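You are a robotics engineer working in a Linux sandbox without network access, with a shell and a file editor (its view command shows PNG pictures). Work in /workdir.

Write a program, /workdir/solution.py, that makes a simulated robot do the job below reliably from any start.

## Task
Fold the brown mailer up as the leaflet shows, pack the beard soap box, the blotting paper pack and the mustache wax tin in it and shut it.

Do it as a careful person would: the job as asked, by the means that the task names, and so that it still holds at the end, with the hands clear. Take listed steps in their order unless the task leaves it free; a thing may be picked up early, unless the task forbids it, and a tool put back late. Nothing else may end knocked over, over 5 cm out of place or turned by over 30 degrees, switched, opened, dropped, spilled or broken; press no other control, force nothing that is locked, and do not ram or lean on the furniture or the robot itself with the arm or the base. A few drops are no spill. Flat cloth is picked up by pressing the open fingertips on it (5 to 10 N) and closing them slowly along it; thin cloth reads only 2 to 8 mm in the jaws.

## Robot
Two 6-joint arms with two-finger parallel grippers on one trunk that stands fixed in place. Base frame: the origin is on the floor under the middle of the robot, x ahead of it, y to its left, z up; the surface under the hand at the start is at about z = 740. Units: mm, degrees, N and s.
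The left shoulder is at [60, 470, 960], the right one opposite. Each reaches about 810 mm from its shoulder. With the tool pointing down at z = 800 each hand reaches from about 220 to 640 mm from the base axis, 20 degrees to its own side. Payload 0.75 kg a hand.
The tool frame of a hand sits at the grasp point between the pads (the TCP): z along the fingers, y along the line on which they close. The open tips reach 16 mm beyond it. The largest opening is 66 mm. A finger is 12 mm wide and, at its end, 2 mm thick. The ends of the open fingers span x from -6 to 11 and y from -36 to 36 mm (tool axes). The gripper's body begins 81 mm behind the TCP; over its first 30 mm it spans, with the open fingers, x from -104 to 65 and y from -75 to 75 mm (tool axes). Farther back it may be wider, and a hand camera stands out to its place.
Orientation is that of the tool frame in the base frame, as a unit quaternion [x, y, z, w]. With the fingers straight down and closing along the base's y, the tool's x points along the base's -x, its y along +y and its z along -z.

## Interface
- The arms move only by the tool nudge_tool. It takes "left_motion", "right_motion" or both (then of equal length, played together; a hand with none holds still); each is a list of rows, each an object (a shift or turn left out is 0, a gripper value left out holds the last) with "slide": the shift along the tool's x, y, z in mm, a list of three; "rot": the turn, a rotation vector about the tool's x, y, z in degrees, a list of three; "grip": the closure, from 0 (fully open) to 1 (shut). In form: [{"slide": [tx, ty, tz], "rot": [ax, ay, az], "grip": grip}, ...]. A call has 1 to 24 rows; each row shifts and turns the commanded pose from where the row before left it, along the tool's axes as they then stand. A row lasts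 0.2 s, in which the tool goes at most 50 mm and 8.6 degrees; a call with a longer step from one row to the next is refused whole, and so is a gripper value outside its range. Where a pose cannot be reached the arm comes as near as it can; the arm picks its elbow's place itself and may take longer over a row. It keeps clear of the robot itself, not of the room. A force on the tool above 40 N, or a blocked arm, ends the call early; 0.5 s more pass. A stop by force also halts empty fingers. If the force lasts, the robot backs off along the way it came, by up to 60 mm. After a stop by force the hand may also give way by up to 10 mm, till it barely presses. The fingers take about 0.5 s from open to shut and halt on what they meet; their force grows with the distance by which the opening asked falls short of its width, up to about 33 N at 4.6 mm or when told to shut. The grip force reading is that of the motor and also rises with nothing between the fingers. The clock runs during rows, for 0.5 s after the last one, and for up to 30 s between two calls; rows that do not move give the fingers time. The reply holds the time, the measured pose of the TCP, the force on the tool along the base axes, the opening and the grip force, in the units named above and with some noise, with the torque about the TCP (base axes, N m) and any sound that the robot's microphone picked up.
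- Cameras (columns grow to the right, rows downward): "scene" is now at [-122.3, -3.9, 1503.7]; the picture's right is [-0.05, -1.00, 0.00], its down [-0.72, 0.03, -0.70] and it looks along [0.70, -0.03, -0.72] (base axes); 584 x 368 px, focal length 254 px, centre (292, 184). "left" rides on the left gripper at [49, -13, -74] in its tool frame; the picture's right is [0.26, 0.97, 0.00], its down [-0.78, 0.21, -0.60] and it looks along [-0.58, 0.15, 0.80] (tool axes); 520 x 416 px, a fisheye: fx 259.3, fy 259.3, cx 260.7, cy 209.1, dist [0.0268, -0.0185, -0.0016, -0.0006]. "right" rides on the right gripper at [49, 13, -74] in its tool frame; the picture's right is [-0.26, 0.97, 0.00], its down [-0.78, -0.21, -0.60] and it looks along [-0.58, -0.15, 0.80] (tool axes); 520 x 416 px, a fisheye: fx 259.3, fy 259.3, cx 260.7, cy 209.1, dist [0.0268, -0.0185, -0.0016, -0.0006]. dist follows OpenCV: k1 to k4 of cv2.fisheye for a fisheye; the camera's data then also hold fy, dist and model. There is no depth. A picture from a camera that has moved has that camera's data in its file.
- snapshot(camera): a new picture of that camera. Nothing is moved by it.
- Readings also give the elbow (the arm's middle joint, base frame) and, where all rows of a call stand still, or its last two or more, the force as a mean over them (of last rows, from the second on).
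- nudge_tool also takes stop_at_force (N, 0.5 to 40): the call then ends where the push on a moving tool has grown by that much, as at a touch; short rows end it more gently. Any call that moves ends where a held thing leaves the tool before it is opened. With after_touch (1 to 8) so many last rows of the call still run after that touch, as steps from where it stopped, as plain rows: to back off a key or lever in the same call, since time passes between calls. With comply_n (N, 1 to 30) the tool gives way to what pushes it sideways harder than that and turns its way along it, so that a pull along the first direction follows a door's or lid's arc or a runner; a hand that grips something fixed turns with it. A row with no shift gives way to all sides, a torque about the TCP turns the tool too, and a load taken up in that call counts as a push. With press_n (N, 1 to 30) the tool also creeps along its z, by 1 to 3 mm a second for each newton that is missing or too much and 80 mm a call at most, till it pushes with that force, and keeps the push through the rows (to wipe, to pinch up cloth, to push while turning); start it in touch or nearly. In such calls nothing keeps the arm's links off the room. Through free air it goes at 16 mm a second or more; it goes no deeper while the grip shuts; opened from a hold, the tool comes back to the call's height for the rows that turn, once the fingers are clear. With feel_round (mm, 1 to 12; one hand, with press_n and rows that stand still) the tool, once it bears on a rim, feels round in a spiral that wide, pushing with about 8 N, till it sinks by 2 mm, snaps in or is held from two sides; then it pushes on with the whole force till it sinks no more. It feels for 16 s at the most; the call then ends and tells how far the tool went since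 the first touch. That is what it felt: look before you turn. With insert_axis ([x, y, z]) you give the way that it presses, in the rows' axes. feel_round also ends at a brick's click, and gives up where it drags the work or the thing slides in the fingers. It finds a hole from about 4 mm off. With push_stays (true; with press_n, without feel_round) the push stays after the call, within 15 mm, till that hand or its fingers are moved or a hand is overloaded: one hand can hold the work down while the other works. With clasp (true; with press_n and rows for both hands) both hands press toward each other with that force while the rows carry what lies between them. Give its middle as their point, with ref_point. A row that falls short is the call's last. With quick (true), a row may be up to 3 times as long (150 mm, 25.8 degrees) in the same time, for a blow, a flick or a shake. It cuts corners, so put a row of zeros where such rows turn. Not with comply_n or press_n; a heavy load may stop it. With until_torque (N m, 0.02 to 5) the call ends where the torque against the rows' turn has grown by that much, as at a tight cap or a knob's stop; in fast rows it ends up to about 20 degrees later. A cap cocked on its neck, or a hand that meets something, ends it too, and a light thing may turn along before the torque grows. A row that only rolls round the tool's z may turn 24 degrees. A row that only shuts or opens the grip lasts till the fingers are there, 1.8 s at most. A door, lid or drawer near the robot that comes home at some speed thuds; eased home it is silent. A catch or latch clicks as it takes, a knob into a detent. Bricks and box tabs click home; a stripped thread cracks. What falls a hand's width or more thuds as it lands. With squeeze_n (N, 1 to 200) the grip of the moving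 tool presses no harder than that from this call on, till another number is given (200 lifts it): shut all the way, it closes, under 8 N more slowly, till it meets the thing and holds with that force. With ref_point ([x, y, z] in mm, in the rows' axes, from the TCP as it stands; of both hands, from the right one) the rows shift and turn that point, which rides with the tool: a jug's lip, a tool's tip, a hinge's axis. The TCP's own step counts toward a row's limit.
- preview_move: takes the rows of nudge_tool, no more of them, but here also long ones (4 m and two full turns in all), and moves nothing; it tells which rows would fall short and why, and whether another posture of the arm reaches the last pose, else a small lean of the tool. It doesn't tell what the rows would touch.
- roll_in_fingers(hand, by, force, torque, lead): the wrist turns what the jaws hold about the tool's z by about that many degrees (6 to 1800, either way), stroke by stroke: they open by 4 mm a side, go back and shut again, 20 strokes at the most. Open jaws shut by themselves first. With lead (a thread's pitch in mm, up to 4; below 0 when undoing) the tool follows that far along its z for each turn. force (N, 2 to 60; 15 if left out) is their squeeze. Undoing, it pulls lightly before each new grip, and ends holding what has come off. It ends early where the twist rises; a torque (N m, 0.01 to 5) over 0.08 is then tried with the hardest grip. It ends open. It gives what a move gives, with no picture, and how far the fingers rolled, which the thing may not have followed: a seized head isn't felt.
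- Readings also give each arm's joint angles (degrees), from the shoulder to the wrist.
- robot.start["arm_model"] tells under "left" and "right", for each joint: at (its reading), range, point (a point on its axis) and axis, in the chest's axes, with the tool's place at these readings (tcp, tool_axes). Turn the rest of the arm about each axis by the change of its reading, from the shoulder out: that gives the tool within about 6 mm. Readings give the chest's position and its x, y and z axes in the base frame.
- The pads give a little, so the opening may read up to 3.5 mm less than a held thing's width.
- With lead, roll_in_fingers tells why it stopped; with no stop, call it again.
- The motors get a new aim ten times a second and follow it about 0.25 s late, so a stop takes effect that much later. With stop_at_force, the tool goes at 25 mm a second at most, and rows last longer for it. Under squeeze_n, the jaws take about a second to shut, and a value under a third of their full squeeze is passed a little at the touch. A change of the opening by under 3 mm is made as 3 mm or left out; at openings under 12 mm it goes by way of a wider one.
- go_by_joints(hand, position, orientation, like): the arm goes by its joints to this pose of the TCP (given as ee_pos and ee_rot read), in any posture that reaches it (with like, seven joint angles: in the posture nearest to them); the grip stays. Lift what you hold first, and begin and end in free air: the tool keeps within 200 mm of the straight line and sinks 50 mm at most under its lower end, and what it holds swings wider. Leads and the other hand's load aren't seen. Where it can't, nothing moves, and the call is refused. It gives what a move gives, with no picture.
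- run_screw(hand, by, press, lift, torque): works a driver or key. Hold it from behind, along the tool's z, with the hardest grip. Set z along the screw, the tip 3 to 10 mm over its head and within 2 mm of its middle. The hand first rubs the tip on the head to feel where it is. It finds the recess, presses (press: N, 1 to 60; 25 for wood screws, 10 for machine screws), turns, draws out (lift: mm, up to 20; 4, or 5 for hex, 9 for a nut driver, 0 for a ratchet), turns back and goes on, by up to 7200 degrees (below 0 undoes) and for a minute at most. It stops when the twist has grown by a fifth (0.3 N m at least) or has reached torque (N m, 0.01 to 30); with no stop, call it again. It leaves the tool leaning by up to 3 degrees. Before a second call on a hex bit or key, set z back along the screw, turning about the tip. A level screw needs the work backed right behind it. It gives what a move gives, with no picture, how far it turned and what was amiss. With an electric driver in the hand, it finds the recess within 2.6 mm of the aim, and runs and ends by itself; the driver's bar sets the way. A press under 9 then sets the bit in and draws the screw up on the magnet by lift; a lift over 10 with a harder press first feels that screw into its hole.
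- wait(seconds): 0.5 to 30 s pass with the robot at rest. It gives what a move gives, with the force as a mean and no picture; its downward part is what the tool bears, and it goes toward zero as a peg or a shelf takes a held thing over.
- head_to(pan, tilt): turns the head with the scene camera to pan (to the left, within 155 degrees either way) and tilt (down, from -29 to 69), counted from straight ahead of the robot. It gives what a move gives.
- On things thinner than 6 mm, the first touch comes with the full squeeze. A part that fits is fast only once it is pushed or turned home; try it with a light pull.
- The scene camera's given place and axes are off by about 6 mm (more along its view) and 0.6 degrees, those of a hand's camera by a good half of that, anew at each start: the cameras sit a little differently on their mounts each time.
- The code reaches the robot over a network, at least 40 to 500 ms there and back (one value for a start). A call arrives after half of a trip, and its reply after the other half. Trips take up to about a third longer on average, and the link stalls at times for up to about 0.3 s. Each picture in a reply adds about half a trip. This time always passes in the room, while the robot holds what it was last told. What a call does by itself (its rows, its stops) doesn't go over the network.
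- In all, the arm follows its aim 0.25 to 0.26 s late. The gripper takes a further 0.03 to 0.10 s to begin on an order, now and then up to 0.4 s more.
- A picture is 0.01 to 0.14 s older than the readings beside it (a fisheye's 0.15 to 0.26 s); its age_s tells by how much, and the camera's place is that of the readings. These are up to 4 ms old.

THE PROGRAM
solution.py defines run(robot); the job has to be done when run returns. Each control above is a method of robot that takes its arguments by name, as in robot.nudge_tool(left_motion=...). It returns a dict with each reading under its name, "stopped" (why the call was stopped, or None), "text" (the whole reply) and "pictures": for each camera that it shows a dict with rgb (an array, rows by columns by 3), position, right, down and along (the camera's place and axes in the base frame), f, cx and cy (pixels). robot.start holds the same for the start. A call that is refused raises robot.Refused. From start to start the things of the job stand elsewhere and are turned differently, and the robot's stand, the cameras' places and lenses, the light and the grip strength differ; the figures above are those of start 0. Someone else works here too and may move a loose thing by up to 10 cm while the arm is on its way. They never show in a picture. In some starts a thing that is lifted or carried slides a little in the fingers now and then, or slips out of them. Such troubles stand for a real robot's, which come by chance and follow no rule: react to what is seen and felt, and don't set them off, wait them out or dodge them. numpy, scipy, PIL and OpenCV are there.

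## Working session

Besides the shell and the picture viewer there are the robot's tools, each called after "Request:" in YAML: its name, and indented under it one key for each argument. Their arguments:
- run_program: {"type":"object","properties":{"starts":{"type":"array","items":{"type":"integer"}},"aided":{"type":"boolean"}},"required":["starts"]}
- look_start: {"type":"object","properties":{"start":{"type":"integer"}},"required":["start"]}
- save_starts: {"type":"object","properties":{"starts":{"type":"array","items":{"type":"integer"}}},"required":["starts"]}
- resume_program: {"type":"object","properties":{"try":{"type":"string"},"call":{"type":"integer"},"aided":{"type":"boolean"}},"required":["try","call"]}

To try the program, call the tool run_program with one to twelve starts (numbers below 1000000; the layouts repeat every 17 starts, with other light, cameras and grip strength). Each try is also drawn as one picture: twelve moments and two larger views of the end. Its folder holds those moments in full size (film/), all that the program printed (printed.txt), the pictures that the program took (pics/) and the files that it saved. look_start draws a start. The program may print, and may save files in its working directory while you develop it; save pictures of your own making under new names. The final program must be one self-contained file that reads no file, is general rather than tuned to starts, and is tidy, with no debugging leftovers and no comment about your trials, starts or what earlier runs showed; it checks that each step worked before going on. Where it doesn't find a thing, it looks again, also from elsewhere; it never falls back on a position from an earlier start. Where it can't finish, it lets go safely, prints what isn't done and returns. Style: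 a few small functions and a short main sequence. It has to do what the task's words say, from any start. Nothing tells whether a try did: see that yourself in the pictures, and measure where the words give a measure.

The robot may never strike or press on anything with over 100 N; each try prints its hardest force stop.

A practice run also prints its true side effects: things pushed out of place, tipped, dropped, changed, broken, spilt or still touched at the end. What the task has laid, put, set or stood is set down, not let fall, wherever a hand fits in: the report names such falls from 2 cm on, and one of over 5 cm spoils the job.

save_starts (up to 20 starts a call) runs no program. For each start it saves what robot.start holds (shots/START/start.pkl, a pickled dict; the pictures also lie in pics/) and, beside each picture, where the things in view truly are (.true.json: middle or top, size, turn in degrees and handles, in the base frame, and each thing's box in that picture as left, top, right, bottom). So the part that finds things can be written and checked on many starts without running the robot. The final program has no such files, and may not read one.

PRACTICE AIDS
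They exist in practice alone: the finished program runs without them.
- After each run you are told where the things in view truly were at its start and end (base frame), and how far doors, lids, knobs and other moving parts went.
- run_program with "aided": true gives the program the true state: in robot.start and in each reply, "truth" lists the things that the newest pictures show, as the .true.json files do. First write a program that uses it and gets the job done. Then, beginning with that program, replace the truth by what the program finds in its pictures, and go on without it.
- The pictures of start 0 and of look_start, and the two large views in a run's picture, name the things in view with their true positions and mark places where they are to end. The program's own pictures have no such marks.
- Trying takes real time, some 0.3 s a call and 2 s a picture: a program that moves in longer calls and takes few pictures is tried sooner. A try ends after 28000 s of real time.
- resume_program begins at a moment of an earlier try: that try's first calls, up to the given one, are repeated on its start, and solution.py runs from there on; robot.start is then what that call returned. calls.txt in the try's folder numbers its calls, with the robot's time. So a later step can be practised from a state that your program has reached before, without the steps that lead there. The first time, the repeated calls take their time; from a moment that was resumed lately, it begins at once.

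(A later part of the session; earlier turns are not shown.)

Request:
run_program:
  starts: [51,54,56,57,58,59,60,61,62,63]
  aided: true

```text
start 51: the program ran to its end; ended at 1834 s after 1117 calls; force stops 0; side effects: none; picture: runs/057_start51/film.png
truly, at the start (base frame, mm): brown mailer middle [321.0, 63.0, 741.0], turned -73.0 degrees; beard soap box middle [294.0, 372.0, 750.0], turned -165.0 degrees; brown mailer inside top [324.0, 64.0, 743.0], turned -73.0 degrees; blotting paper pack middle [563.0, 300.0, 749.0], turned 128.0 degrees; mustache wax tin middle [278.0, -214.0, 749.0], turned -14.0 degrees; brown mailer right outer wall middle [358.0, -57.0, 741.0], turned to -0.0 degrees (shut 90.0, open 0.0); brown mailer right wall top middle [368.0, -90.0, 741.0], turned to 0.0 degrees (shut 90.0, open 0.0); brown mailer right back ear middle [437.0, -21.0, 741.0], turned to 0.0 degrees (shut 90.0, open 0.0); brown mailer right front ear middle [272.0, -72.0, 741.0], turned to -0.0 degrees (shut 90.0, open 0.0); brown mailer right inner wall middle [378.0, -123.0, 741.0], turned to 0.0 degrees (shut 90.0, open 0.0); brown mailer back wall middle [405.0, 89.0, 741.0], turned to -0.0 degrees (shut 90.0, open 0.0); brown mailer front wall middle [237.0, 37.0, 741.0], turned to 0.0 degrees (shut 90.0, open 0.0); brown mailer left lid wing middle [457.0, 215.0, 741.0], turned to 0.0 degrees (shut 90.0, open 0.0); brown mailer left back ear middle [369.0, 198.0, 741.0], turned to 0.0 degrees (shut 90.0, open 0.0); brown mailer left inner wall middle [263.0, 248.0, 741.0], turned to 0.0 degrees (shut 90.0, open 0.0); brown mailer right lid wing middle [519.0, 14.0, 741.0], turned to 0.0 degrees (shut 90.0, open 0.0)
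truly, at the end (base frame, mm): brown mailer left wall top middle [374.0, 101.0, 804.0], turned to 92.3 degrees (shut 90.0, open 0.0); brown mailer right wall top middle [365.0, -79.0, 804.0], turned to 94.2 degrees (shut 90.0, open 0.0); brown mailer left outer wall middle [374.0, 104.0, 773.0], turned to 89.6 degrees (shut 90.0, open 0.0); brown mailer left lid wing middle [375.0, 92.0, 779.0], turned to 92.0 degrees (shut 90.0, open 0.0); brown mailer right outer wall middle [365.0, -83.0, 773.0], turned to 89.6 degrees (shut 90.0, open 0.0); brown mailer left inner wall middle [374.0, 97.0, 773.0], turned to 87.1 degrees (shut 90.0, open 0.0); brown mailer right lid wing middle [367.0, -70.0, 779.0], turned to 91.5 degrees (shut 90.0, open 0.0); brown mailer right inner wall middle [366.0, -75.0, 773.0], turned to 85.1 degrees (shut 90.0, open 0.0); brown mailer lid middle [370.0, 11.0, 802.0], turned to 91.5 degrees (shut 90.0, open 0.0); brown mailer front wall middle [313.0, 14.0, 773.0], turned to 89.5 degrees (shut 90.0, open 0.0); brown mailer tuck flap middle [316.0, 13.0, 772.0], turned to 88.1 degrees (shut 90.0, open 0.0); brown mailer back wall middle [425.0, 8.0, 773.0], turned to 90.9 degrees (shut 90.0, open 0.0); leaflet middle [740.0, 121.0, 873.0], turned -90.0 degrees
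truly, parts that move: brown mailer right outer wall turns from 90 (shut) to 0 (open) degrees: -0 at the start, -0.1 to 90.4 on the way, 89.6 at the end; brown mailer right wall top turns from 90 (shut) to 0 (open) degrees: 0 at the start, -0.1 to 99.2 on the way, 94.2 at the end; brown mailer right back ear turns from 90 (shut) to 0 (open) degrees: 0 at the start, -46.9 to 155.3 on the way, 89.5 at the end; brown mailer right front ear turns from 90 (shut) to 0 (open) degrees: -0 at the start, -52 to 154.8 on the way, 89.5 at the end; brown mailer right inner wall turns from 90 (shut) to 0 (open) degrees: 0 at the start, -0.1 to 110.5 on the way, 85.1 at the end; brown mailer back wall turns from 90 (shut) to 0 (open) degrees: -0 at the start, -0 to 152.8 on the way, 90.9 at the end; brown mailer front wall turns from 90 (shut) to 0 (open) degrees: 0 at the start, 0 to 153 on the way, 89.5 at the end; brown mailer left lid wing turns from 90 (shut) to 0 (open) degrees: 0 at the start, -0.4 to 157.7 on the way, 92 at the end

start 54: the program ran to its end; ended at 1899 s after 1121 calls; force stops 0; side effects: none; picture: runs/057_start54/film.png
truly, at the start (base frame, mm): brown mailer middle [262.0, 169.0, 741.0], turned -58.0 degrees; beard soap box middle [298.0, 400.0, 750.0], turned 59.0 degrees; brown mailer inside top [265.0, 172.0, 743.0], turned -58.0 degrees; blotting paper pack middle [432.0, 460.0, 749.0], turned 112.0 degrees; mustache wax tin middle [362.0, -213.0, 749.0], turned -57.0 degrees; brown mailer right front ear middle [249.0, 26.0, 741.0], turned to -0.0 degrees (shut 90.0, open 0.0); brown mailer right outer wall middle [328.0, 63.0, 741.0], turned to -0.0 degrees (shut 90.0, open 0.0); brown mailer right wall top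 middle [346.0, 34.0, 741.0], turned to 0.0 degrees (shut 90.0, open 0.0); brown mailer right inner wall middle [364.0, 5.0, 741.0], turned to 0.0 degrees (shut 90.0, open 0.0); brown mailer front wall middle [187.0, 123.0, 741.0], turned to 0.0 degrees (shut 90.0, open 0.0); brown mailer right back ear middle [396.0, 118.0, 741.0], turned to 0.0 degrees (shut 90.0, open 0.0); brown mailer back wall middle [337.0, 216.0, 741.0], turned to -0.0 degrees (shut 90.0, open 0.0); brown mailer right lid wing middle [466.0, 172.0, 741.0], turned to 0.0 degrees (shut 90.0, open 0.0); brown mailer left outer wall middle [196.0, 276.0, 741.0], turned to -0.0 degrees (shut 90.0, open 0.0); brown mailer lid middle [410.0, 262.0, 741.0], turned to -0.0 degrees (shut 90.0, open 0.0); brown mailer left back ear middle [275.0, 313.0, 741.0], turned to 0.0 degrees (shut 90.0, open 0.0)
truly, at the end (base frame, mm): brown mailer right wall top middle [381.0, -154.0, 805.0], turned to 83.2 degrees (shut 90.0, open 0.0); brown mailer right lid wing middle [381.0, -145.0, 779.0], turned to 92.1 degrees (shut 90.0, open 0.0); brown mailer right outer wall middle [381.0, -157.0, 773.0], turned to 89.6 degrees (shut 90.0, open 0.0); brown mailer right inner wall middle [380.0, -150.0, 774.0], turned to 96.1 degrees (shut 90.0, open 0.0); brown mailer lid middle [369.0, -65.0, 802.0], turned to 91.5 degrees (shut 90.0, open 0.0); brown mailer front wall middle [312.0, -73.0, 773.0], turned to 89.4 degrees (shut 90.0, open 0.0); brown mailer tuck flap middle [315.0, -72.0, 772.0], turned to 88.1 degrees (shut 90.0, open 0.0); brown mailer back wall middle [423.0, -57.0, 773.0], turned to 90.9 degrees (shut 90.0, open 0.0); brown mailer left wall top middle [355.0, 25.0, 804.0], turned to 92.4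 degrees (shut 90.0, open 0.0); brown mailer left outer wall middle [355.0, 28.0, 773.0], turned to 89.6 degrees (shut 90.0, open 0.0); brown mailer left inner wall middle [356.0, 21.0, 773.0], turned to 86.9 degrees (shut 90.0, open 0.0); leaflet middle [707.0, 107.0, 873.0], turned -92.0 degrees
truly, parts that move: brown mailer right front ear turns from 90 (shut) to 0 (open) degrees: -0 at the start, -66.8 to 154.5 on the way, 89.5 at the end; brown mailer right outer wall turns from 90 (shut) to 0 (open) degrees: -0 at the start, -0.1 to 90.4 on the way, 89.6 at the end; brown mailer right wall top turns from 90 (shut) to 0 (open) degrees: 0 at the start, 0 to 99.1 on the way, 83.2 at the end; brown mailer right inner wall turns from 90 (shut) to 0 (open) degrees: 0 at the start, -0.1 to 107.8 on the way, 96.1 at the end; brown mailer front wall turns from 90 (shut) to 0 (open) degrees: 0 at the start, 0 to 157.5 on the way, 89.4 at the end; brown mailer right back ear turns from 90 (shut) to 0 (open) degrees: 0 at the start, -62.8 to 154 on the way, 89.5 at the end; brown mailer back wall turns from 90 (shut) to 0 (open) degrees: -0 at the start, -0 to 157.7 on the way, 90.9 at the end; brown mailer right lid wing turns from 90 (shut) to 0 (open) degrees: 0 at the start, 0 to 158.1 on the way, 92.1 at the end

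start 56: the program ran to its end; ended at 109 s after 63 calls; force stops 0; side effects: none; picture: runs/057_start56/film.png
truly, at the start (base frame, mm): brown mailer middle [286.0, -6.0, 741.0], turned -73.0 degrees; beard soap box middle [555.0, 398.0, 750.0], turned 2.0 degrees; brown mailer inside top [290.0, -5.0, 743.0], turned -73.0 degrees; blotting paper pack middle [320.0, 297.0, 749.0], turned 103.0 degrees; mustache wax tin middle [311.0, -330.0, 749.0], turned -166.0 degrees; brown mailer left back ear middle [335.0, 129.0, 741.0], turned to 0.0 degrees (shut 90.0, open 0.0); brown mailer left lid wing middle [423.0, 146.0, 741.0], turned to 0.0 degrees (shut 90.0, open 0.0); brown mailer left wall top middle [239.0, 147.0, 741.0], turned to 0.0 degrees (shut 90.0, open 0.0); brown mailer left inner wall middle [229.0, 180.0, 741.0], turned to 0.0 degrees (shut 90.0, open 0.0); brown mailer left outer wall middle [250.0, 114.0, 741.0], turned to -0.0 degrees (shut 90.0, open 0.0); brown mailer right outer wall middle [323.0, -125.0, 741.0], turned to -0.0 degrees (shut 90.0, open 0.0); brown mailer lid middle [453.0, 45.0, 741.0], turned to -0.0 degrees (shut 90.0, open 0.0); brown mailer right back ear middle [403.0, -90.0, 741.0], turned to 0.0 degrees (shut 90.0, open 0.0); brown mailer back wall middle [370.0, 20.0, 741.0], turned to -0.0 degrees (shut 90.0, open 0.0); brown mailer right wall top middle [333.0, -159.0, 741.0], turned to 0.0 degrees (shut 90.0, open 0.0); brown mailer right inner wall middle [343.0, -192.0, 741.0], turned to 0.0 degrees (shut 90.0, open 0.0)
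truly, at the end (base frame, mm): brown mailer middle [286.0, -6.0, 741.0], turned -73.0 degrees; beard soap box middle [555.0, 398.0, 750.0], turned 2.0 degrees; brown mailer inside top [290.0, -5.0, 743.0], turned -73.0 degrees; blotting paper pack middle [325.0, 362.0, 749.0], turned 115.0 degrees; mustache wax tin middle [351.0, -294.0, 749.0], turned -163.0 degrees; brown mailer right inner wall middle [343.0, -192.0, 741.0], turned to 0.0 degrees (shut 90.0, open 0.0); brown mailer right wall top middle [333.0, -159.0, 741.0], turned to 0.0 degrees (shut 90.0, open 0.0); brown mailer right outer wall middle [323.0, -125.0, 741.0], turned to -0.0 degrees (shut 90.0, open 0.0); brown mailer left back ear middle [335.0, 129.0, 741.0], turned to 0.0 degrees (shut 90.0, open 0.0); brown mailer left lid wing middle [423.0, 146.0, 741.0], turned to 0.0 degrees (shut 90.0, open 0.0); brown mailer right back ear middle [403.0, -90.0, 741.0], turned to 0.0 degrees (shut 90.0, open 0.0); brown mailer left inner wall middle [229.0, 180.0, 741.0], turned to 0.0 degrees (shut 90.0, open 0.0); brown mailer right front ear middle [237.0, -141.0, 741.0], turned to -0.0 degrees (shut 90.0, open 0.0); brown mailer left wall top middle [239.0, 147.0, 741.0], turned to 0.0 degrees (shut 90.0, open 0.0); brown mailer left outer wall middle [250.0, 114.0, 741.0], turned to -0.0 degrees (shut 90.0, open 0.0); brown mailer right lid wing middle [484.0, -55.0, 741.0], turned to 0.0 degrees (shut 90.0, open 0.0)
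truly, parts that move: brown mailer left back ear turns from 90 (shut) to 0 (open) degrees: 0 at the start, 0 to 0 on the way, 0 at the end; brown mailer left lid wing turns from 90 (shut) to 0 (open) degrees: 0 at the start, 0 to 0 on the way, 0 at the end; brown mailer left wall top turns from 90 (shut) to 0 (open) degrees: 0 at the start, 0 to 0 on the way, 0 at the end; brown mailer left inner wall turns from 90 (shut) to 0 (open) degrees: 0 at the start, 0 to 0 on the way, 0 at the end; brown mailer left outer wall turns from 90 (shut) to 0 (open) degrees: -0 at the start, -0 to -0 on the way, -0 at the end; brown mailer right outer wall turns from 90 (shut) to 0 (open) degrees: -0 at the start, -0 to -0 on the way, -0 at the end; brown mailer lid turns from 90 (shut) to 0 (open) degrees: -0 at the start, -0 to -0 on the way, -0 at the end; brown mailer right back ear turns from 90 (shut) to 0 (open) degrees: 0 at the start, 0 to 0 on the way, 0 at the end

start 57: the program ran to its end; ended at 1923 s after 1203 calls; force stops 0; side effects: none; picture: runs/057_start57/film.png
truly, at the start (base frame, mm): brown mailer middle [310.0, 95.0, 741.0], turned -105.0 degrees; beard soap box middle [475.0, 303.0, 750.0], turned 72.0 degrees; brown mailer inside top [314.0, 94.0, 743.0], turned -105.0 degrees; blotting paper pack middle [359.0, 413.0, 749.0], turned 150.0 degrees; mustache wax tin middle [437.0, -261.0, 749.0], turned -22.0 degrees; brown mailer right outer wall middle [277.0, -26.0, 741.0], turned to -0.0 degrees (shut 90.0, open 0.0); brown mailer right wall top middle [268.0, -59.0, 741.0], turned to 0.0 degrees (shut 90.0, open 0.0); brown mailer right back ear middle [363.0, -39.0, 741.0], turned to 0.0 degrees (shut 90.0,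 open 0.0); brown mailer right inner wall middle [259.0, -92.0, 741.0], turned to 0.0 degrees (shut 90.0, open 0.0); brown mailer right front ear middle [196.0, 7.0, 741.0], turned to -0.0 degrees (shut 90.0, open 0.0); brown mailer back wall middle [395.0, 71.0, 741.0], turned to -0.0 degrees (shut 90.0, open 0.0); brown mailer left inner wall middle [362.0, 282.0, 741.0], turned to 0.0 degrees (shut 90.0, open 0.0); brown mailer front wall middle [226.0, 118.0, 741.0], turned to 0.0 degrees (shut 90.0, open 0.0); brown mailer right lid wing middle [451.0, -53.0, 741.0], turned to 0.0 degrees (shut 90.0, open 0.0); brown mailer left wall top middle [353.0, 249.0, 741.0], turned to 0.0 degrees (shut 90.0, open 0.0); brown mailer lid middle [478.0, 48.0, 741.0], turned to -0.0 degrees (shut 90.0, open 0.0)
truly, at the end (base frame, mm): brown mailer right wall top middle [369.0, -80.0, 804.0], turned to 93.7 degrees (shut 90.0, open 0.0); brown mailer left wall top middle [366.0, 101.0, 805.0], turned to 88.7 degrees (shut 90.0, open 0.0); brown mailer right outer wall middle [369.0, -83.0, 773.0], turned to 89.6 degrees (shut 90.0, open 0.0); brown mailer left outer wall middle [365.0, 104.0, 773.0], turned to 89.6 degrees (shut 90.0, open 0.0); brown mailer right lid wing middle [370.0, -69.0, 779.0], turned to 95.0 degrees (shut 90.0, open 0.0); brown mailer right inner wall middle [369.0, -76.0, 773.0], turned to 85.6 degrees (shut 90.0, open 0.0); brown mailer left lid wing middle [367.0, 92.0, 779.0], turned to 91.3 degrees (shut 90.0, open 0.0); brown mailer left inner wall middle [366.0, 97.0, 774.0], turned to 90.7 degrees (shut 90.0, open 0.0); brown mailer lid middle [368.0, 10.0, 802.0], turned to 91.3 degrees (shut 90.0, open 0.0); brown mailer front wall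 middle [310.0, 9.0, 773.0], turned to 89.3 degrees (shut 90.0, open 0.0); leaflet middle [731.0, -69.0, 873.0], turned -104.0 degrees
truly, parts that move: brown mailer right outer wall turns from 90 (shut) to 0 (open) degrees: -0 at the start, -0.1 to 90.4 on the way, 89.6 at the end; brown mailer right wall top turns from 90 (shut) to 0 (open) degrees: 0 at the start, 0 to 98.9 on the way, 93.7 at the end; brown mailer right back ear turns from 90 (shut) to 0 (open) degrees: 0 at the start, -57.8 to 149.8 on the way, 89.5 at the end; brown mailer right inner wall turns from 90 (shut) to 0 (open) degrees: 0 at the start, -0.1 to 106.4 on the way, 85.6 at the end; brown mailer right front ear turns from 90 (shut) to 0 (open) degrees: -0 at the start, -65.7 to 159.2 on the way, 89.5 at the end; brown mailer back wall turns from 90 (shut) to 0 (open) degrees: -0 at the start, -0 to 156.2 on the way, 91.1 at the end; brown mailer left inner wall turns from 90 (shut) to 0 (open) degrees: 0 at the start, -0.1 to 111.1 on the way, 90.7 at the end; brown mailer front wall turns from 90 (shut) to 0 (open) degrees: 0 at the start, 0 to 157.2 on the way, 89.3 at the end

start 58: the program ran to its end; ended at 1462 s after 873 calls; force stops 0; side effects: none; picture: runs/057_start58/film.png
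truly, at the start (base frame, mm): brown mailer middle [288.0, 36.0, 741.0], turned -81.0 degrees; beard soap box middle [250.0, 337.0, 750.0], turned 38.0 degrees; brown mailer inside top [292.0, 36.0, 743.0], turned -81.0 degrees; blotting paper pack middle [454.0, 296.0, 749.0], turned -96.0 degrees; mustache wax tin middle [487.0, -277.0, 749.0], turned 139.0 degrees; brown mailer right outer wall middle [309.0, -88.0, 741.0], turned to -0.0 degrees (shut 90.0, open 0.0); brown mailer right front ear middle [222.0, -92.0, 741.0], turned to -0.0 degrees (shut 90.0, open 0.0); brown mailer right wall top middle [315.0, -122.0, 741.0], turned to 0.0 degrees (shut 90.0, open 0.0); brown mailer front wall middle [202.0, 21.0, 741.0], turned to 0.0 degrees (shut 90.0, open 0.0); brown mailer right back ear middle [393.0, -63.0, 741.0], turned to 0.0 degrees (shut 90.0, open 0.0); brown mailer back wall middle [375.0, 50.0, 741.0], turned to -0.0 degrees (shut 90.0, open 0.0); brown mailer right inner wall middle [320.0, -156.0, 741.0], turned to 0.0 degrees (shut 90.0, open 0.0); brown mailer left back ear middle [355.0, 163.0, 741.0], turned to 0.0 degrees (shut 90.0, open 0.0); brown mailer left inner wall middle [256.0, 227.0, 741.0], turned to 0.0 degrees (shut 90.0, open 0.0); brown mailer left wall top middle [262.0, 193.0, 741.0], turned to 0.0 degrees (shut 90.0, open 0.0); brown mailer left outer wall middle [268.0, 159.0, 741.0], turned to -0.0 degrees (shut 90.0, open 0.0)
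truly, at the end (base frame, mm): brown mailer middle [365.0, 11.0, 741.0], turned -89.0 degrees; beard soap box middle [337.0, 266.0, 750.0], turned -179.0 degrees; brown mailer inside top [369.0, 11.0, 743.0], turned -89.0 degrees; blotting paper pack middle [463.0, 363.0, 749.0], turned -87.0 degrees; mustache wax tin middle [482.0, -366.0, 749.0], turned 132.0 degrees; brown mailer left lid wing middle [421.0, 116.0, 860.0], turned to 0.1 degrees (shut 90.0, open 0.0); brown mailer right lid wing middle [424.0, -94.0, 860.0], turned to -0.4 degrees (shut 90.0, open 0.0); brown mailer right wall top middle [366.0, -80.0, 805.0], turned to 89.1 degrees (shut 90.0, open 0.0); brown mailer left wall top middle [364.0, 101.0, 804.0], turned to 90.7 degrees (shut 90.0, open 0.0); brown mailer tuck flap middle [423.0, 11.0, 942.0], turned to -0.5 degrees (shut 90.0, open 0.0); brown mailer right outer wall middle [366.0, -83.0, 773.0], turned to 89.6 degrees (shut 90.0, open 0.0); brown mailer left outer wall middle [364.0, 104.0, 773.0], turned to 89.6 degrees (shut 90.0, open 0.0); brown mailer right inner wall middle [366.0, -76.0, 774.0], turned to 90.2 degrees (shut 90.0, open 0.0); brown mailer left inner wall middle [364.0, 97.0, 773.0], turned to 88.7 degrees (shut 90.0, open 0.0); brown mailer lid middle [422.0, 11.0, 859.0], turned to 0.4 degrees (shut 90.0, open 0.0); brown mailer front wall middle [309.0, 10.0, 773.0], turned to 90.1 degrees (shut 90.0, open 0.0)
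truly, parts that move: brown mailer right outer wall turns from 90 (shut) to 0 (open) degrees: -0 at the start, -0.1 to 90.4 on the way, 89.6 at the end; brown mailer right front ear turns from 90 (shut) to 0 (open) degrees: -0 at the start, -66.2 to 147.4 on the way, 89.5 at the end; brown mailer right wall top turns from 90 (shut) to 0 (open) degrees: 0 at the start, 0 to 99.4 on the way, 89.1 at the end; brown mailer front wall turns from 90 (shut) to 0 (open) degrees: 0 at the start, 0 to 157.3 on the way, 90.1 at the end; brown mailer right back ear turns from 90 (shut) to 0 (open) degrees: 0 at the start, -61.3 to 152.8 on the way, 89.5 at the end; brown mailer back wall turns from 90 (shut) to 0 (open) degrees: -0 at the start, -0 to 157.2 on the way, 89.4 at the end; brown mailer right inner wall turns from 90 (shut) to 0 (open) degrees: 0 at the start, -0.1 to 110.5 on the way, 90.2 at the end; brown mailer left back ear turns from 90 (shut) to 0 (open) degrees: 0 at the start, -61.3 to 152.6 on the way, 89.5 at the end

start 59: the program ran to its end; ended at 1933 s after 1065 calls; force stops 0; side effects: none; picture: runs/057_start59/film.png
truly, at the start (base frame, mm): brown mailer middle [354.0, 10.0, 741.0], turned -61.0 degrees; beard soap box middle [413.0, 421.0, 750.0], turned -25.0 degrees; brown mailer inside top [357.0, 12.0, 743.0], turned -61.0 degrees; blotting paper pack middle [633.0, 280.0, 749.0], turned -71.0 degrees; mustache wax tin middle [338.0, -268.0, 749.0], turned -46.0 degrees; brown mailer right front ear middle [334.0, -132.0, 741.0], turned to -0.0 degrees (shut 90.0, open 0.0); brown mailer right outer wall middle [415.0, -99.0, 741.0], turned to -0.0 degrees (shut 90.0, open 0.0); brown mailer front wall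 middle [277.0, -32.0, 741.0], turned to 0.0 degrees (shut 90.0, open 0.0); brown mailer right wall top middle [431.0, -130.0, 741.0], turned to 0.0 degrees (shut 90.0, open 0.0); brown mailer right inner wall middle [448.0, -160.0, 741.0], turned to 0.0 degrees (shut 90.0, open 0.0); brown mailer left back ear middle [374.0, 153.0, 741.0], turned to 0.0 degrees (shut 90.0, open 0.0); brown mailer left wall top middle [277.0, 150.0, 741.0], turned to 0.0 degrees (shut 90.0, open 0.0); brown mailer left inner wall middle [260.0, 180.0, 741.0], turned to 0.0 degrees (shut 90.0, open 0.0); brown mailer left lid wing middle [456.0, 187.0, 741.0], turned to 0.0 degrees (shut 90.0, open 0.0); brown mailer right back ear middle [485.0, -48.0, 741.0], turned to 0.0 degrees (shut 90.0, open 0.0); brown mailer left outer wall middle [293.0, 120.0, 741.0], turned to -0.0 degrees (shut 90.0, open 0.0)
truly, at the end (base frame, mm): brown mailer middle [295.0, -64.0, 835.0], turned 81.0 degrees; beard soap box middle [314.0, -80.0, 770.0], turned -10.0 degrees; brown mailer inside top [291.0, -65.0, 835.0], turned 81.0 degrees; blotting paper pack middle [317.0, -79.0, 810.0], turned -9.0 degrees; mustache wax tin middle [275.0, -200.0, 749.0], turned 130.0 degrees; brown mailer right wall top middle [285.0, -126.0, 925.0], turned to 88.0 degrees (shut 90.0, open 0.0); brown mailer right lid wing middle [222.0, -172.0, 941.0], turned to -0.6 degrees (shut 90.0, open 0.0); brown mailer right outer wall middle [290.0, -95.0, 929.0], turned to 89.6 degrees (shut 90.0, open 0.0); brown mailer right inner wall middle [290.0, -96.0, 921.0], turned to 91.4 degrees (shut 90.0, open 0.0); brown mailer front wall middle [346.0, -104.0, 835.0], turned to 89.8 degrees (shut 90.0, open 0.0);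 brown mailer tuck flap middle [240.0, -241.0, 836.0], turned to 67.7 degrees (shut 90.0, open 0.0); brown mailer lid middle [222.0, -173.0, 836.0], turned to 1.5 degrees (shut 90.0, open 0.0); brown mailer back wall middle [234.0, -87.0, 835.0], turned to 89.9 degrees (shut 90.0, open 0.0); brown mailer left wall top middle [285.0, -127.0, 745.0], turned to 88.6 degrees (shut 90.0, open 0.0); brown mailer left inner wall middle [290.0, -97.0, 748.0], turned to 91.8 degrees (shut 90.0, open 0.0); brown mailer left outer wall middle [290.0, -96.0, 741.0], turned to 89.6 degrees (shut 90.0, open 0.0)
truly, parts that move: brown mailer right front ear turns from 90 (shut) to 0 (open) degrees: -0 at the start, -67.6 to 150.7 on the way, 89.5 at the end; brown mailer right outer wall turns from 90 (shut) to 0 (open) degrees: -0 at the start, -0.1 to 90.4 on the way, 89.6 at the end; brown mailer front wall turns from 90 (shut) to 0 (open) degrees: 0 at the start, 0 to 157.8 on the way, 89.8 at the end; brown mailer right wall top turns from 90 (shut) to 0 (open) degrees: 0 at the start, 0 to 99.3 on the way, 88 at the end; brown mailer right inner wall turns from 90 (shut) to 0 (open) degrees: 0 at the start, -0.1 to 100.5 on the way, 91.4 at the end; brown mailer left back ear turns from 90 (shut) to 0 (open) degrees: 0 at the start, -66.9 to 149.9 on the way, 89.5 at the end; brown mailer left wall top turns from 90 (shut) to 0 (open) degrees: 0 at the start, 0 to 99 on the way, 88.6 at the end; brown mailer left inner wall turns from 90 (shut) to 0 (open) degrees: 0 at the start, -0.1 to 111.1 on the way, 91.8 at the end

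start 60: the program ran to its end; ended at 2004 s after 1169 calls; force stops 0; side effects: none; picture: runs/057_start60/film.png
truly, at the start (base frame, mm): brown mailer middle [267.0, 46.0, 741.0], turned -89.0 degrees; beard soap box middle [276.0, 392.0, 750.0], turned 68.0 degrees; brown mailer inside top [271.0, 46.0, 743.0], turned -89.0 degrees; blotting paper pack middle [404.0, 303.0, 749.0], turned -137.0 degrees; mustache wax tin middle [432.0, -285.0, 749.0], turned -171.0 degrees; brown mailer left inner wall middle [262.0, 240.0, 741.0], turned to 0.0 degrees (shut 90.0, open 0.0); brown mailer left wall top middle [263.0, 206.0, 741.0], turned to 0.0 degrees (shut 90.0, open 0.0); brown mailer left back ear middle [351.0, 163.0, 741.0], turned to 0.0 degrees (shut 90.0, open 0.0); brown mailer left outer wall middle [264.0, 171.0, 741.0], turned to -0.0 degrees (shut 90.0, open 0.0); brown mailer right outer wall middle [270.0, -79.0, 741.0], turned to -0.0 degrees (shut 90.0, open 0.0); brown mailer left lid wing middle [439.0, 155.0, 741.0], turned to 0.0 degrees (shut 90.0, open 0.0); brown mailer right back ear middle [357.0, -67.0, 741.0], turned to 0.0 degrees (shut 90.0, open 0.0); brown mailer back wall middle [355.0, 48.0, 741.0], turned to -0.0 degrees (shut 90.0, open 0.0); brown mailer right wall top middle [271.0, -114.0, 741.0], turned to 0.0 degrees (shut 90.0, open 0.0); brown mailer right front ear middle [183.0, -71.0, 741.0], turned to -0.0 degrees (shut 90.0, open 0.0); brown mailer front wall middle [179.0, 44.0, 741.0], turned to -0.0 degrees (shut 90.0, open 0.0)
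truly, at the end (base frame, mm): brown mailer right wall top middle [360.0, -87.0, 804.0], turned to 94.0 degrees (shut 90.0, open 0.0); brown mailer left wall top middle [361.0, 94.0, 805.0], turned to 88.8 degrees (shut 90.0, open 0.0); brown mailer right outer wall middle [360.0, -90.0, 773.0], turned to 89.6 degrees (shut 90.0, open 0.0); brown mailer right lid wing middle [361.0, -77.0, 779.0], turned to 93.1 degrees (shut 90.0, open 0.0); brown mailer right inner wall middle [360.0, -83.0, 773.0], turned to 85.3 degrees (shut 90.0, open 0.0); brown mailer left outer wall middle [361.0, 97.0, 773.0], turned to 89.6 degrees (shut 90.0, open 0.0); brown mailer left lid wing middle [362.0, 84.0, 779.0], turned to 92.8 degrees (shut 90.0, open 0.0); brown mailer left inner wall middle [361.0, 90.0, 774.0], turned to 90.6 degrees (shut 90.0, open 0.0); brown mailer lid middle [361.0, 3.0, 802.0], turned to 91.5 degrees (shut 90.0, open 0.0); brown mailer front wall middle [304.0, 4.0, 773.0], turned to 89.4 degrees (shut 90.0, open 0.0); brown mailer back wall middle [416.0, 3.0, 773.0], turned to 90.9 degrees (shut 90.0, open 0.0)
truly, parts that move: brown mailer left inner wall turns from 90 (shut) to 0 (open) degrees: 0 at the start, -0.1 to 110.2 on the way, 90.6 at the end; brown mailer left wall top turns from 90 (shut) to 0 (open) degrees: 0 at the start, 0 to 98.9 on the way, 88.8 at the end; brown mailer left back ear turns from 90 (shut) to 0 (open) degrees: 0 at the start, -51.9 to 152.5 on the way, 89.5 at the end; brown mailer left outer wall turns from 90 (shut) to 0 (open) degrees: -0 at the start, -0 to 90.6 on the way, 89.6 at the end; brown mailer right outer wall turns from 90 (shut) to 0 (open) degrees: -0 at the start, -0.1 to 90.4 on the way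, 89.6 at the end; brown mailer left lid wing turns from 90 (shut) to 0 (open) degrees: 0 at the start, -0.3 to 159 on the way, 92.8 at the end; brown mailer right back ear turns from 90 (shut) to 0 (open) degrees: 0 at the start, -51.8 to 155.1 on the way, 89.5 at the end; brown mailer back wall turns from 90 (shut) to 0 (open) degrees: -0 at the start, -0 to 154.2 on the way, 90.9 at the end

start 61: the program ran to its end; ended at 1798 s after 1093 calls; force stops 0; side effects: none; picture: runs/057_start61/film.png
truly, at the start (base frame, mm): brown mailer middle [353.0, 145.0, 741.0], turned -125.0 degrees; beard soap box middle [328.0, 353.0, 750.0], turned 88.0 degrees; brown mailer inside top [356.0, 143.0, 743.0], turned -125.0 degrees; blotting paper pack middle [505.0, 417.0, 749.0], turned 64.0 degrees; mustache wax tin middle [425.0, -329.0, 749.0], turned 79.0 degrees; brown mailer right wall top middle [262.0, 13.0, 741.0], turned to 0.0 degrees (shut 90.0, open 0.0); brown mailer right outer wall middle [282.0, 42.0, 741.0], turned to -0.0 degrees (shut 90.0, open 0.0); brown mailer right inner wall middle [243.0, -15.0, 741.0], turned to 0.0 degrees (shut 90.0, open 0.0); brown mailer right back ear middle [359.0, 1.0, 741.0], turned to 0.0 degrees (shut 90.0, open 0.0); brown mailer right front ear middle [217.0, 100.0, 741.0], turned to -0.0 degrees (shut 90.0, open 0.0); brown mailer right lid wing middle [437.0, -41.0, 741.0], turned to 0.0 degrees (shut 90.0, open 0.0); brown mailer back wall middle [426.0, 95.0, 741.0], turned to -0.0 degrees (shut 90.0, open 0.0); brown mailer front wall middle [281.0, 195.0, 741.0], turned to 0.0 degrees (shut 90.0, open 0.0); brown mailer lid middle [497.0, 46.0, 741.0], turned to -0.0 degrees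 (shut 90.0, open 0.0); brown mailer left inner wall middle [463.0, 305.0, 741.0], turned to 0.0 degrees (shut 90.0, open 0.0); brown mailer left wall top middle [444.0, 277.0, 741.0], turned to 0.0 degrees (shut 90.0, open 0.0)
truly, at the end (base frame, mm): brown mailer left wall top middle [372.0, 102.0, 805.0], turned to 88.9 degrees (shut 90.0, open 0.0); brown mailer right wall top middle [371.0, -78.0, 805.0], turned to 89.7 degrees (shut 90.0, open 0.0); brown mailer left outer wall middle [372.0, 105.0, 773.0], turned to 89.6 degrees (shut 90.0, open 0.0); brown mailer left lid wing middle [373.0, 93.0, 779.0], turned to 92.3 degrees (shut 90.0, open 0.0); brown mailer left inner wall middle [372.0, 98.0, 774.0], turned to 90.5 degrees (shut 90.0, open 0.0); brown mailer right outer wall middle [371.0, -82.0, 773.0], turned to 89.6 degrees (shut 90.0, open 0.0); brown mailer right lid wing middle [373.0, -69.0, 779.0], turned to 92.4 degrees (shut 90.0, open 0.0); brown mailer right inner wall middle [371.0, -75.0, 774.0], turned to 89.6 degrees (shut 90.0, open 0.0); brown mailer lid middle [372.0, 12.0, 802.0], turned to 91.5 degrees (shut 90.0, open 0.0); brown mailer front wall middle [315.0, 12.0, 773.0], turned to 89.4 degrees (shut 90.0, open 0.0); brown mailer back wall middle [428.0, 11.0, 773.0], turned to 90.9 degrees (shut 90.0, open 0.0)
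truly, parts that move: brown mailer right wall top turns from 90 (shut) to 0 (open) degrees: 0 at the start, 0 to 98.1 on the way, 89.7 at the end; brown mailer right outer wall turns from 90 (shut) to 0 (open) degrees: -0 at the start, -0.1 to 90.4 on the way, 89.6 at the end; brown mailer right inner wall turns from 90 (shut) to 0 (open) degrees: 0 at the start, -0.1 to 110.5 on the way, 89.6 at the end; brown mailer right back ear turns from 90 (shut) to 0 (open) degrees: 0 at the start, -64.8 to 157.3 on the way, 89.5 at the end; brown mailer right front ear turns from 90 (shut) to 0 (open) degrees: -0 at the start, -64.5 to 148.2 on the way, 89.5 at the end; brown mailer right lid wing turns from 90 (shut) to 0 (open) degrees: 0 at the start, -1 to 158.3 on the way, 92.4 at the end; brown mailer back wall turns from 90 (shut) to 0 (open) degrees: -0 at the start, -0 to 158.3 on the way, 90.9 at the end; brown mailer front wall turns from 90 (shut) to 0 (open) degrees: 0 at the start, 0 to 156.8 on the way, 89.4 at the end

start 62: the program ran to its end; ended at 1851 s after 1078 calls; force stops 0; side effects: none; picture: runs/057_start62/film.png
truly, at the start (base frame, mm): brown mailer middle [357.0, 73.0, 741.0], turned -57.0 degrees; beard soap box middle [381.0, 342.0, 750.0], turned -110.0 degrees; brown mailer inside top [360.0, 75.0, 743.0], turned -57.0 degrees; blotting paper pack middle [634.0, 308.0, 749.0], turned 26.0 degrees; mustache wax tin middle [282.0, -375.0, 749.0], turned -97.0 degrees; brown mailer right front ear middle [348.0, -71.0, 741.0], turned to -0.0 degrees (shut 90.0, open 0.0); brown mailer right outer wall middle [425.0, -31.0, 741.0], turned to -0.0 degrees (shut 90.0, open 0.0); brown mailer right wall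 top middle [445.0, -61.0, 741.0], turned to 0.0 degrees (shut 90.0, open 0.0); brown mailer right inner wall middle [464.0, -89.0, 741.0], turned to 0.0 degrees (shut 90.0, open 0.0); brown mailer front wall middle [283.0, 25.0, 741.0], turned to 0.0 degrees (shut 90.0, open 0.0); brown mailer right back ear middle [492.0, 25.0, 741.0], turned to 0.0 degrees (shut 90.0, open 0.0); brown mailer back wall middle [430.0, 121.0, 741.0], turned to -0.0 degrees (shut 90.0, open 0.0); brown mailer left back ear middle [366.0, 217.0, 741.0], turned to 0.0 degrees (shut 90.0, open 0.0); brown mailer left wall top middle [269.0, 206.0, 741.0], turned to 0.0 degrees (shut 90.0, open 0.0); brown mailer left front ear middle [221.0, 121.0, 741.0], turned to -0.0 degrees (shut 90.0, open 0.0); brown mailer left inner wall middle [250.0, 235.0, 741.0], turned to 0.0 degrees (shut 90.0, open 0.0)
truly, at the end (base frame, mm): brown mailer right wall top middle [384.0, -158.0, 805.0], turned to 83.7 degrees (shut 90.0, open 0.0); brown mailer right lid wing middle [383.0, -148.0, 779.0], turned to 93.1 degrees (shut 90.0, open 0.0); brown mailer right outer wall middle [384.0, -161.0, 773.0], turned to 89.6 degrees (shut 90.0, open 0.0); brown mailer right inner wall middle [383.0, -154.0, 774.0], turned to 95.7 degrees (shut 90.0, open 0.0); brown mailer lid middle [371.0, -68.0, 802.0], turned to 91.2 degrees (shut 90.0, open 0.0); brown mailer front wall middle [315.0, -76.0, 773.0], turned to 89.4 degrees (shut 90.0, open 0.0); brown mailer tuck flap middle [318.0, -76.0, 772.0], turned to 88.4 degrees (shut 90.0, open 0.0); brown mailer back wall middle [426.0, -61.0, 773.0], turned to 91.0 degrees (shut 90.0, open 0.0); brown mailer left wall top middle [358.0, 21.0, 805.0],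 turned to 89.7 degrees (shut 90.0, open 0.0); brown mailer left outer wall middle [358.0, 24.0, 773.0], turned to 89.6 degrees (shut 90.0, open 0.0); brown mailer left inner wall middle [359.0, 17.0, 774.0], turned to 89.7 degrees (shut 90.0, open 0.0)
truly, parts that move: brown mailer right front ear turns from 90 (shut) to 0 (open) degrees: -0 at the start, -61 to 155.7 on the way, 89.5 at the end; brown mailer right outer wall turns from 90 (shut) to 0 (open) degrees: -0 at the start, -0.1 to 90.4 on the way, 89.6 at the end; brown mailer right wall top turns from 90 (shut) to 0 (open) degrees: 0 at the start, 0 to 99.3 on the way, 83.7 at the end; brown mailer right inner wall turns from 90 (shut) to 0 (open) degrees: 0 at the start, -0.1 to 109.2 on the way, 95.7 at the end; brown mailer front wall turns from 90 (shut) to 0 (open) degrees: 0 at the start, 0 to 155.7 on the way, 89.4 at the end; brown mailer right back ear turns from 90 (shut) to 0 (open) degrees: 0 at the start, -64.4 to 155.1 on the way, 89.5 at the end; brown mailer back wall turns from 90 (shut) to 0 (open) degrees: -0 at the start, -0 to 158.2 on the way, 91 at the end; brown mailer left back ear turns from 90 (shut) to 0 (open) degrees: 0 at the start, -64.4 to 153.5 on the way, 89.5 at the end

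start 63: the program ran to its end; ended at 2621 s after 1700 calls; force stops 0; side effects: none; picture: runs/057_start63/film.png
truly, at the start (base frame, mm): brown mailer middle [374.0, -102.0, 741.0], turned -126.0 degrees; beard soap box middle [598.0, 322.0, 750.0], turned 32.0 degrees; brown mailer inside top [377.0, -104.0, 743.0], turned -126.0 degrees; blotting paper pack middle [647.0, 126.0, 749.0], turned -45.0 degrees; mustache wax tin middle [433.0, -463.0, 749.0], turned -66.0 degrees; brown mailer right outer wall middle [300.0, -203.0, 741.0], turned to -0.0 degrees (shut 90.0, open 0.0); brown mailer right front ear middle [236.0, -144.0, 741.0], turned to -0.0 degrees (shut 90.0, open 0.0); brown mailer right wall top middle [280.0, -231.0, 741.0], turned to 0.0 degrees (shut 90.0, open 0.0); brown mailer front wall middle [303.0, -50.0, 741.0], turned to 0.0 degrees (shut 90.0, open 0.0); brown mailer right back ear middle [376.0, -246.0, 741.0], turned to 0.0 degrees (shut 90.0, open 0.0); brown mailer right inner wall middle [260.0, -259.0, 741.0], turned to 0.0 degrees (shut 90.0, open 0.0); brown mailer back wall middle [445.0, -154.0, 741.0], turned to -0.0 degrees (shut 90.0, open 0.0); brown mailer right lid wing middle [453.0, -290.0, 741.0], turned to 0.0 degrees (shut 90.0, open 0.0); brown mailer left outer wall middle [447.0, -1.0, 741.0], turned to -0.0 degrees (shut 90.0, open 0.0); brown mailer left front ear middle [371.0, 42.0, 741.0], turned to -0.0 degrees (shut 90.0, open 0.0); brown mailer lid middle [515.0, -204.0, 741.0], turned to -0.0 degrees (shut 90.0, open 0.0)
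truly, at the end (base frame, mm): brown mailer left wall top middle [362.0, 104.0, 805.0], turned to 87.8 degrees (shut 90.0, open 0.0); brown mailer right wall top middle [364.0, -77.0, 804.0], turned to 93.8 degrees (shut 90.0, open 0.0); brown mailer left outer wall middle [362.0, 107.0, 773.0], turned to 89.6 degrees (shut 90.0, open 0.0); brown mailer right outer wall middle [364.0, -80.0, 773.0], turned to 89.6 degrees (shut 90.0, open 0.0); brown mailer left lid wing middle [364.0, 95.0, 779.0], turned to 91.4 degrees (shut 90.0, open 0.0); brown mailer right lid wing middle [366.0, -68.0, 779.0], turned to 91.9 degrees (shut 90.0, open 0.0); brown mailer left inner wall middle [362.0, 100.0, 774.0], turned to 91.6 degrees (shut 90.0, open 0.0); brown mailer right inner wall middle [364.0, -73.0, 773.0], turned to 85.5 degrees (shut 90.0, open 0.0); brown mailer lid middle [364.0, 13.0, 802.0], turned to 91.5 degrees (shut 90.0, open 0.0); brown mailer front wall middle [307.0, 13.0, 773.0], turned to 89.5 degrees (shut 90.0, open 0.0)
truly, parts that move: brown mailer right outer wall turns from 90 (shut) to 0 (open) degrees: -0 at the start, -0.1 to 90.4 on the way, 89.6 at the end; brown mailer right front ear turns from 90 (shut) to 0 (open) degrees: -0 at the start, -70.1 to 162.2 on the way, 89.5 at the end; brown mailer right wall top turns from 90 (shut) to 0 (open) degrees: 0 at the start, 0 to 99.4 on the way, 93.8 at the end; brown mailer front wall turns from 90 (shut) to 0 (open) degrees: 0 at the start, 0 to 158.5 on the way, 89.5 at the end; brown mailer right back ear turns from 90 (shut) to 0 (open) degrees: 0 at the start, -57.5 to 155.9 on the way, 89.5 at the end; brown mailer right inner wall turns from 90 (shut) to 0 (open) degrees: 0 at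 the start, -0.1 to 110.3 on the way, 85.5 at the end; brown mailer back wall turns from 90 (shut) to 0 (open) degrees: -0 at the start, -0 to 156.2 on the way, 90.9 at the end; brown mailer right lid wing turns from 90 (shut) to 0 (open) degrees: 0 at the start, -0.1 to 157.6 on the way, 91.9 at the end
```

```bash
cd /workdir; python3 dev/sum.py 57 | sed -E 's/\| raise: F[0-9]+ Lfe[^|]*//; s/\| squared[^|]*//g; s/\| fold: [FBL][^|]*fe[^|]*//g' | cut -c1-1100
```

```text
51 (L0): cal | clear | bring:  (281,9,2) | lift: B34 | bring: B31 (362,5,1) | raise: F85 B92 Lbe-24 Rbe-24 | raise: Lo48 Lt12 Li5 | rolled: Lo89 Lt98 Li51 Lfe91 | roll: Lt80 Li99 c2 | seat: Lt94 Li86 | raise: Ro48 Rt7 Ri11 | rolled: Ro90 Rt99 Ri50 | roll: Rt80 Ri99 c2 | seat: Rt93 Ri86 | pack:  (3,42,12) | pack:  (-7,-5,11) | pack:  (16,-53,11) | fold: B90 tuck65 | fold: Lw92 | fold: Rw92 | shut: lid92 tuck88
54 (L3): cal | clear | bring:  (237,9,22) | bring:  (274,6,3) | lift: B34 | bring: B32 (363,9,1) | raise: F80 B94 Lbe-31 Rbe-31 | raise: Lo48 Lt9 Li9 | rolled: Lo90 Lt99 Li50 | roll: Lt80 Li99 Lfe90 c2 | seat: Lt95 Li85 | raise: Ro48 Rt8 Ri11 | rolled: Ro90 Rt99 Ri48 | roll: Rt80 Ri99 c2 | seat: Rt92 Ri87 | **PRINT pack the beard soap box: a move was stopped: stopped in row 4 (left hand): the held thing left the tool; the commanded pose is now the measured ** | pack:  (-53,411,9) | pack:  (2,49,12) | pack:  (-7,-3,11) | pack:  (15,-48,11) | fold: tuck66 | fold: Lw92 | fold: Rw92 | shut: B91 lid92 tuck88 Lw89 Rt83 Ri96
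56 (L5): cal | **PRINT clear the bench: the mustache wax tin is not where it was** | clear | **ERR ['main:1888', 'job:1763', 'achieve:1704', '<genexpr>:1704', 'attempt:1697', 'mark:1864', 'checkpoint:1868'] PicklingError("Can't pickle <class '<r**
57 (L6): cal | **PRINT clear the bench: a move was stopped: stopped in row 4 (left hand): the held thing left the tool; the commanded pose is now the measured one** | clear | clear | bring:  (286,21,-3) | lift: B35 | bring:  (359,12,-1) | raise: B33 | raise: F80 B93 Lbe-28 Rbe-28 | raise: Lo48 Lt11 Li5 | rolled: Lo89 Lt98 Li53 Lfe89 | roll: Lt80 Li99 c2 | seat: Lt89 Li90 | raise: Ro48 Rt5 Ri13 | rolled: Ro90 Rt99 Ri49 | roll: Rt80 Ri99 Rfe90 c2 | seat: Rt93 Ri86 | **PRINT pack the beard soap box: a move was stopped: stopped in row 4 (left hand): the held thing left the tool; the commanded pose is now the measured ** | pack:  (126,351,9) | pack:  (2,48,12) | pack:  (-6,-1,11) | pack:  (16,-47,11) | fold: B90 tuck67 | fold: Lw91 | fold: Rw95 | shut: lid91 tuck88
58 (L7): cal | clear | bring:  (281,10,1) | lift: B34 | bring: B31 (365,9,1) | raise: F80 B94 Lbe-30 Rbe-30 | raise: Lo48 Lt10 Li6 | rolled: Lo89 Lt98 Li53 | roll: Lt81 Li98 c2 | seat: Lt91 Li88 | raise: Ro48 Rt10 Ri8 | rolled: Ro90 Rt99 Ri50 Rfe90 | roll: Rt81 Ri98 c2 | seat: Rt89 Ri90 | **PRINT pack the beard soap box: the beard soap box is not where it was** | pack:  (-109,328,9) | **PRINT pack the beard soap box: the beard soap box is not where it was** | pack:  (-109,328,9) | **PRINT pack the beard soap box: the beard soap box is not where it was** | pack:  (-109,328,9) | **PRINT pack the beard soap box: the beard soap box is not where it was** | pack:  (-109,328,9) | **PRINT pack the beard soap box: a move was stopped: stopped in row 21 (left hand): the held thing left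 the tool; the commanded pose is now the measured** | pack:  (-41,310,9) | **PRINT pack the beard soap box: a move was stopped: stopped in row 7 (left hand): the held thing left the tool; the commanded pose is now the measured ** | pack:  (-24,255,9) | **ERR ['main:1888', 'job:1765', 'fill:1743', 'achieve:1705'] U
59 (L8): cal | clear | bring:  (284,13,6) | bring:  (278,13,2) | lift: B35 | bring: B32 (360,12,1) | raise: F80 B96 Lbe-34 Rbe-34 | raise: Lo49 Lt7 Li12 | rolled: Lo90 Lt99 Li52 | roll: Lt80 Li99 Lfe90 c2 | seat: Lt89 Li90 | raise: Ro49 Rt8 Ri10 | rolled: Ro90 Rt99 Ri52 | roll: Rt80 Ri99 Rbe90 c2 | seat: Rt91 Ri89 | pack:  (-5,50,12) | pack:  (-1,-2,11) | pack:  (16,-51,11) | fold: tuck67 Rt88 Ri91 | **PRINT fold the tuck flap: a fingertip met nothing where it should have** | fold | **PRINT fold the tuck flap: a fingertip met nothing where it should have** | fold | **ERR ['main:1888', 'job:1766', 'shut:1750', 'achieve:1705'] Unfinished('could not fold the tuck flap')**
60 (L9): cal | clear | bring:  (280,10,0) | lift | lift: B35 | bring: B32 (360,9,0) | raise: F83 B92 Lbe-27 Rbe-27 | raise: Lo49 Lt6 Li12 | rolled: Lo90 Lt99 Li50 Lfe94 | roll: Lt82 Li97 Lfe90 c2 | seat: Lt89 Li90 | raise: Ro49 Rt6 Ri13 | rolled: Ro90 Rt99 Ri50 | roll: Rt80 Ri99 Rfe90 c2 | seat: Rt93 Ri86 | pack:  (2,47,12) | pack:  (-3,-3,11) | pack:  (14,-51,11) | fold: B90 tuck67 | fold: Lw93 | fold: Rw93 | shut: lid92 tuck88
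61 (L10): cal | **PRINT clear the bench: the mustache wax tin is not in the fingers** | clear | bring:  (295,16,-5) | bring:  (285,5,0) | lift: B34 | bring:  (368,5,0) | raise: F92 B32 Lfe-35 Rfe-35 | raise: F80 B95 Lbe-33 Rbe-33 | raise: Lo48 Lt13 Li9 | rolled: Lo90 Lt99 Li51 | roll: Lt80 Li99 c2 | seat: Lt89 Li90 | raise: Ro48 Ri19 | rolled: Ro89 Rt98 Ri52 Rfe89 | roll: Rt80 Ri99 c2 | seat: Rt89 Ri90 | pack:  (4,50,12) | pack:  (-2,-5,11) | pack:  (15,-51,11) | fold: tuck63 | fold: Lw92 | fold: Rw92 | shut: B91 lid92 tuck88
62 (L11): cal | clear | bring:  (298,18,10) | bring:  (283,8,1) | lift: B35 | bring: B32 (365,9,1) | raise: F79 B95 Lbe-32 Rbe-32 | raise: Lo48 Lt9 Li9 | rolled: Lo90 Lt99 Li53 | roll: Lt80 Li99 Lfe90 c2 | seat: Lt90 Li89 | raise: Ro48 Rt8 Ri9 | rolled: Ro90 Rt99 Ri50 | roll: Rt80 Ri99 c2 | seat: Rt92 Ri88 | pack:  (5,47,12) | pack:  (-6,0,11) | pack:  (17,-48,11) | fold: B90 tuck63 | fold: Lw91 | fold: Rw93 | shut: lid91 tuck88 Rt84 Ri96
63 (L12): cal | clear | bring:  (284,6,-6) | bring:  (270,12,-1) | lift: B3 | lift: B35 | bring: B32 (354,14,-1) | raise | raise | raise | raise | raise: F81 B93 Lbe-27 Rbe-27 | raise: Lo48 Li20 | rolled: Lo89 Lt98 Li52 Lfe90 | roll: Lt80 Li99 c2 | seat: Lt89 Li90 | raise: Ro48 Rt11 Ri5 | rolled: Ro90 Rt99 Ri47 | roll: Rt82 Ri98 Rfe90 c2 | seat: Rt90 Ri90 | pack:  (-1,48,12) | pack:  (-4,-1,11) | pack:  (17,-49,11) | fold: tuck68 | fold: Lw92 | fold: Rw92 | shut: B91 lid92 tuck88 Rt94 Ri86
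```

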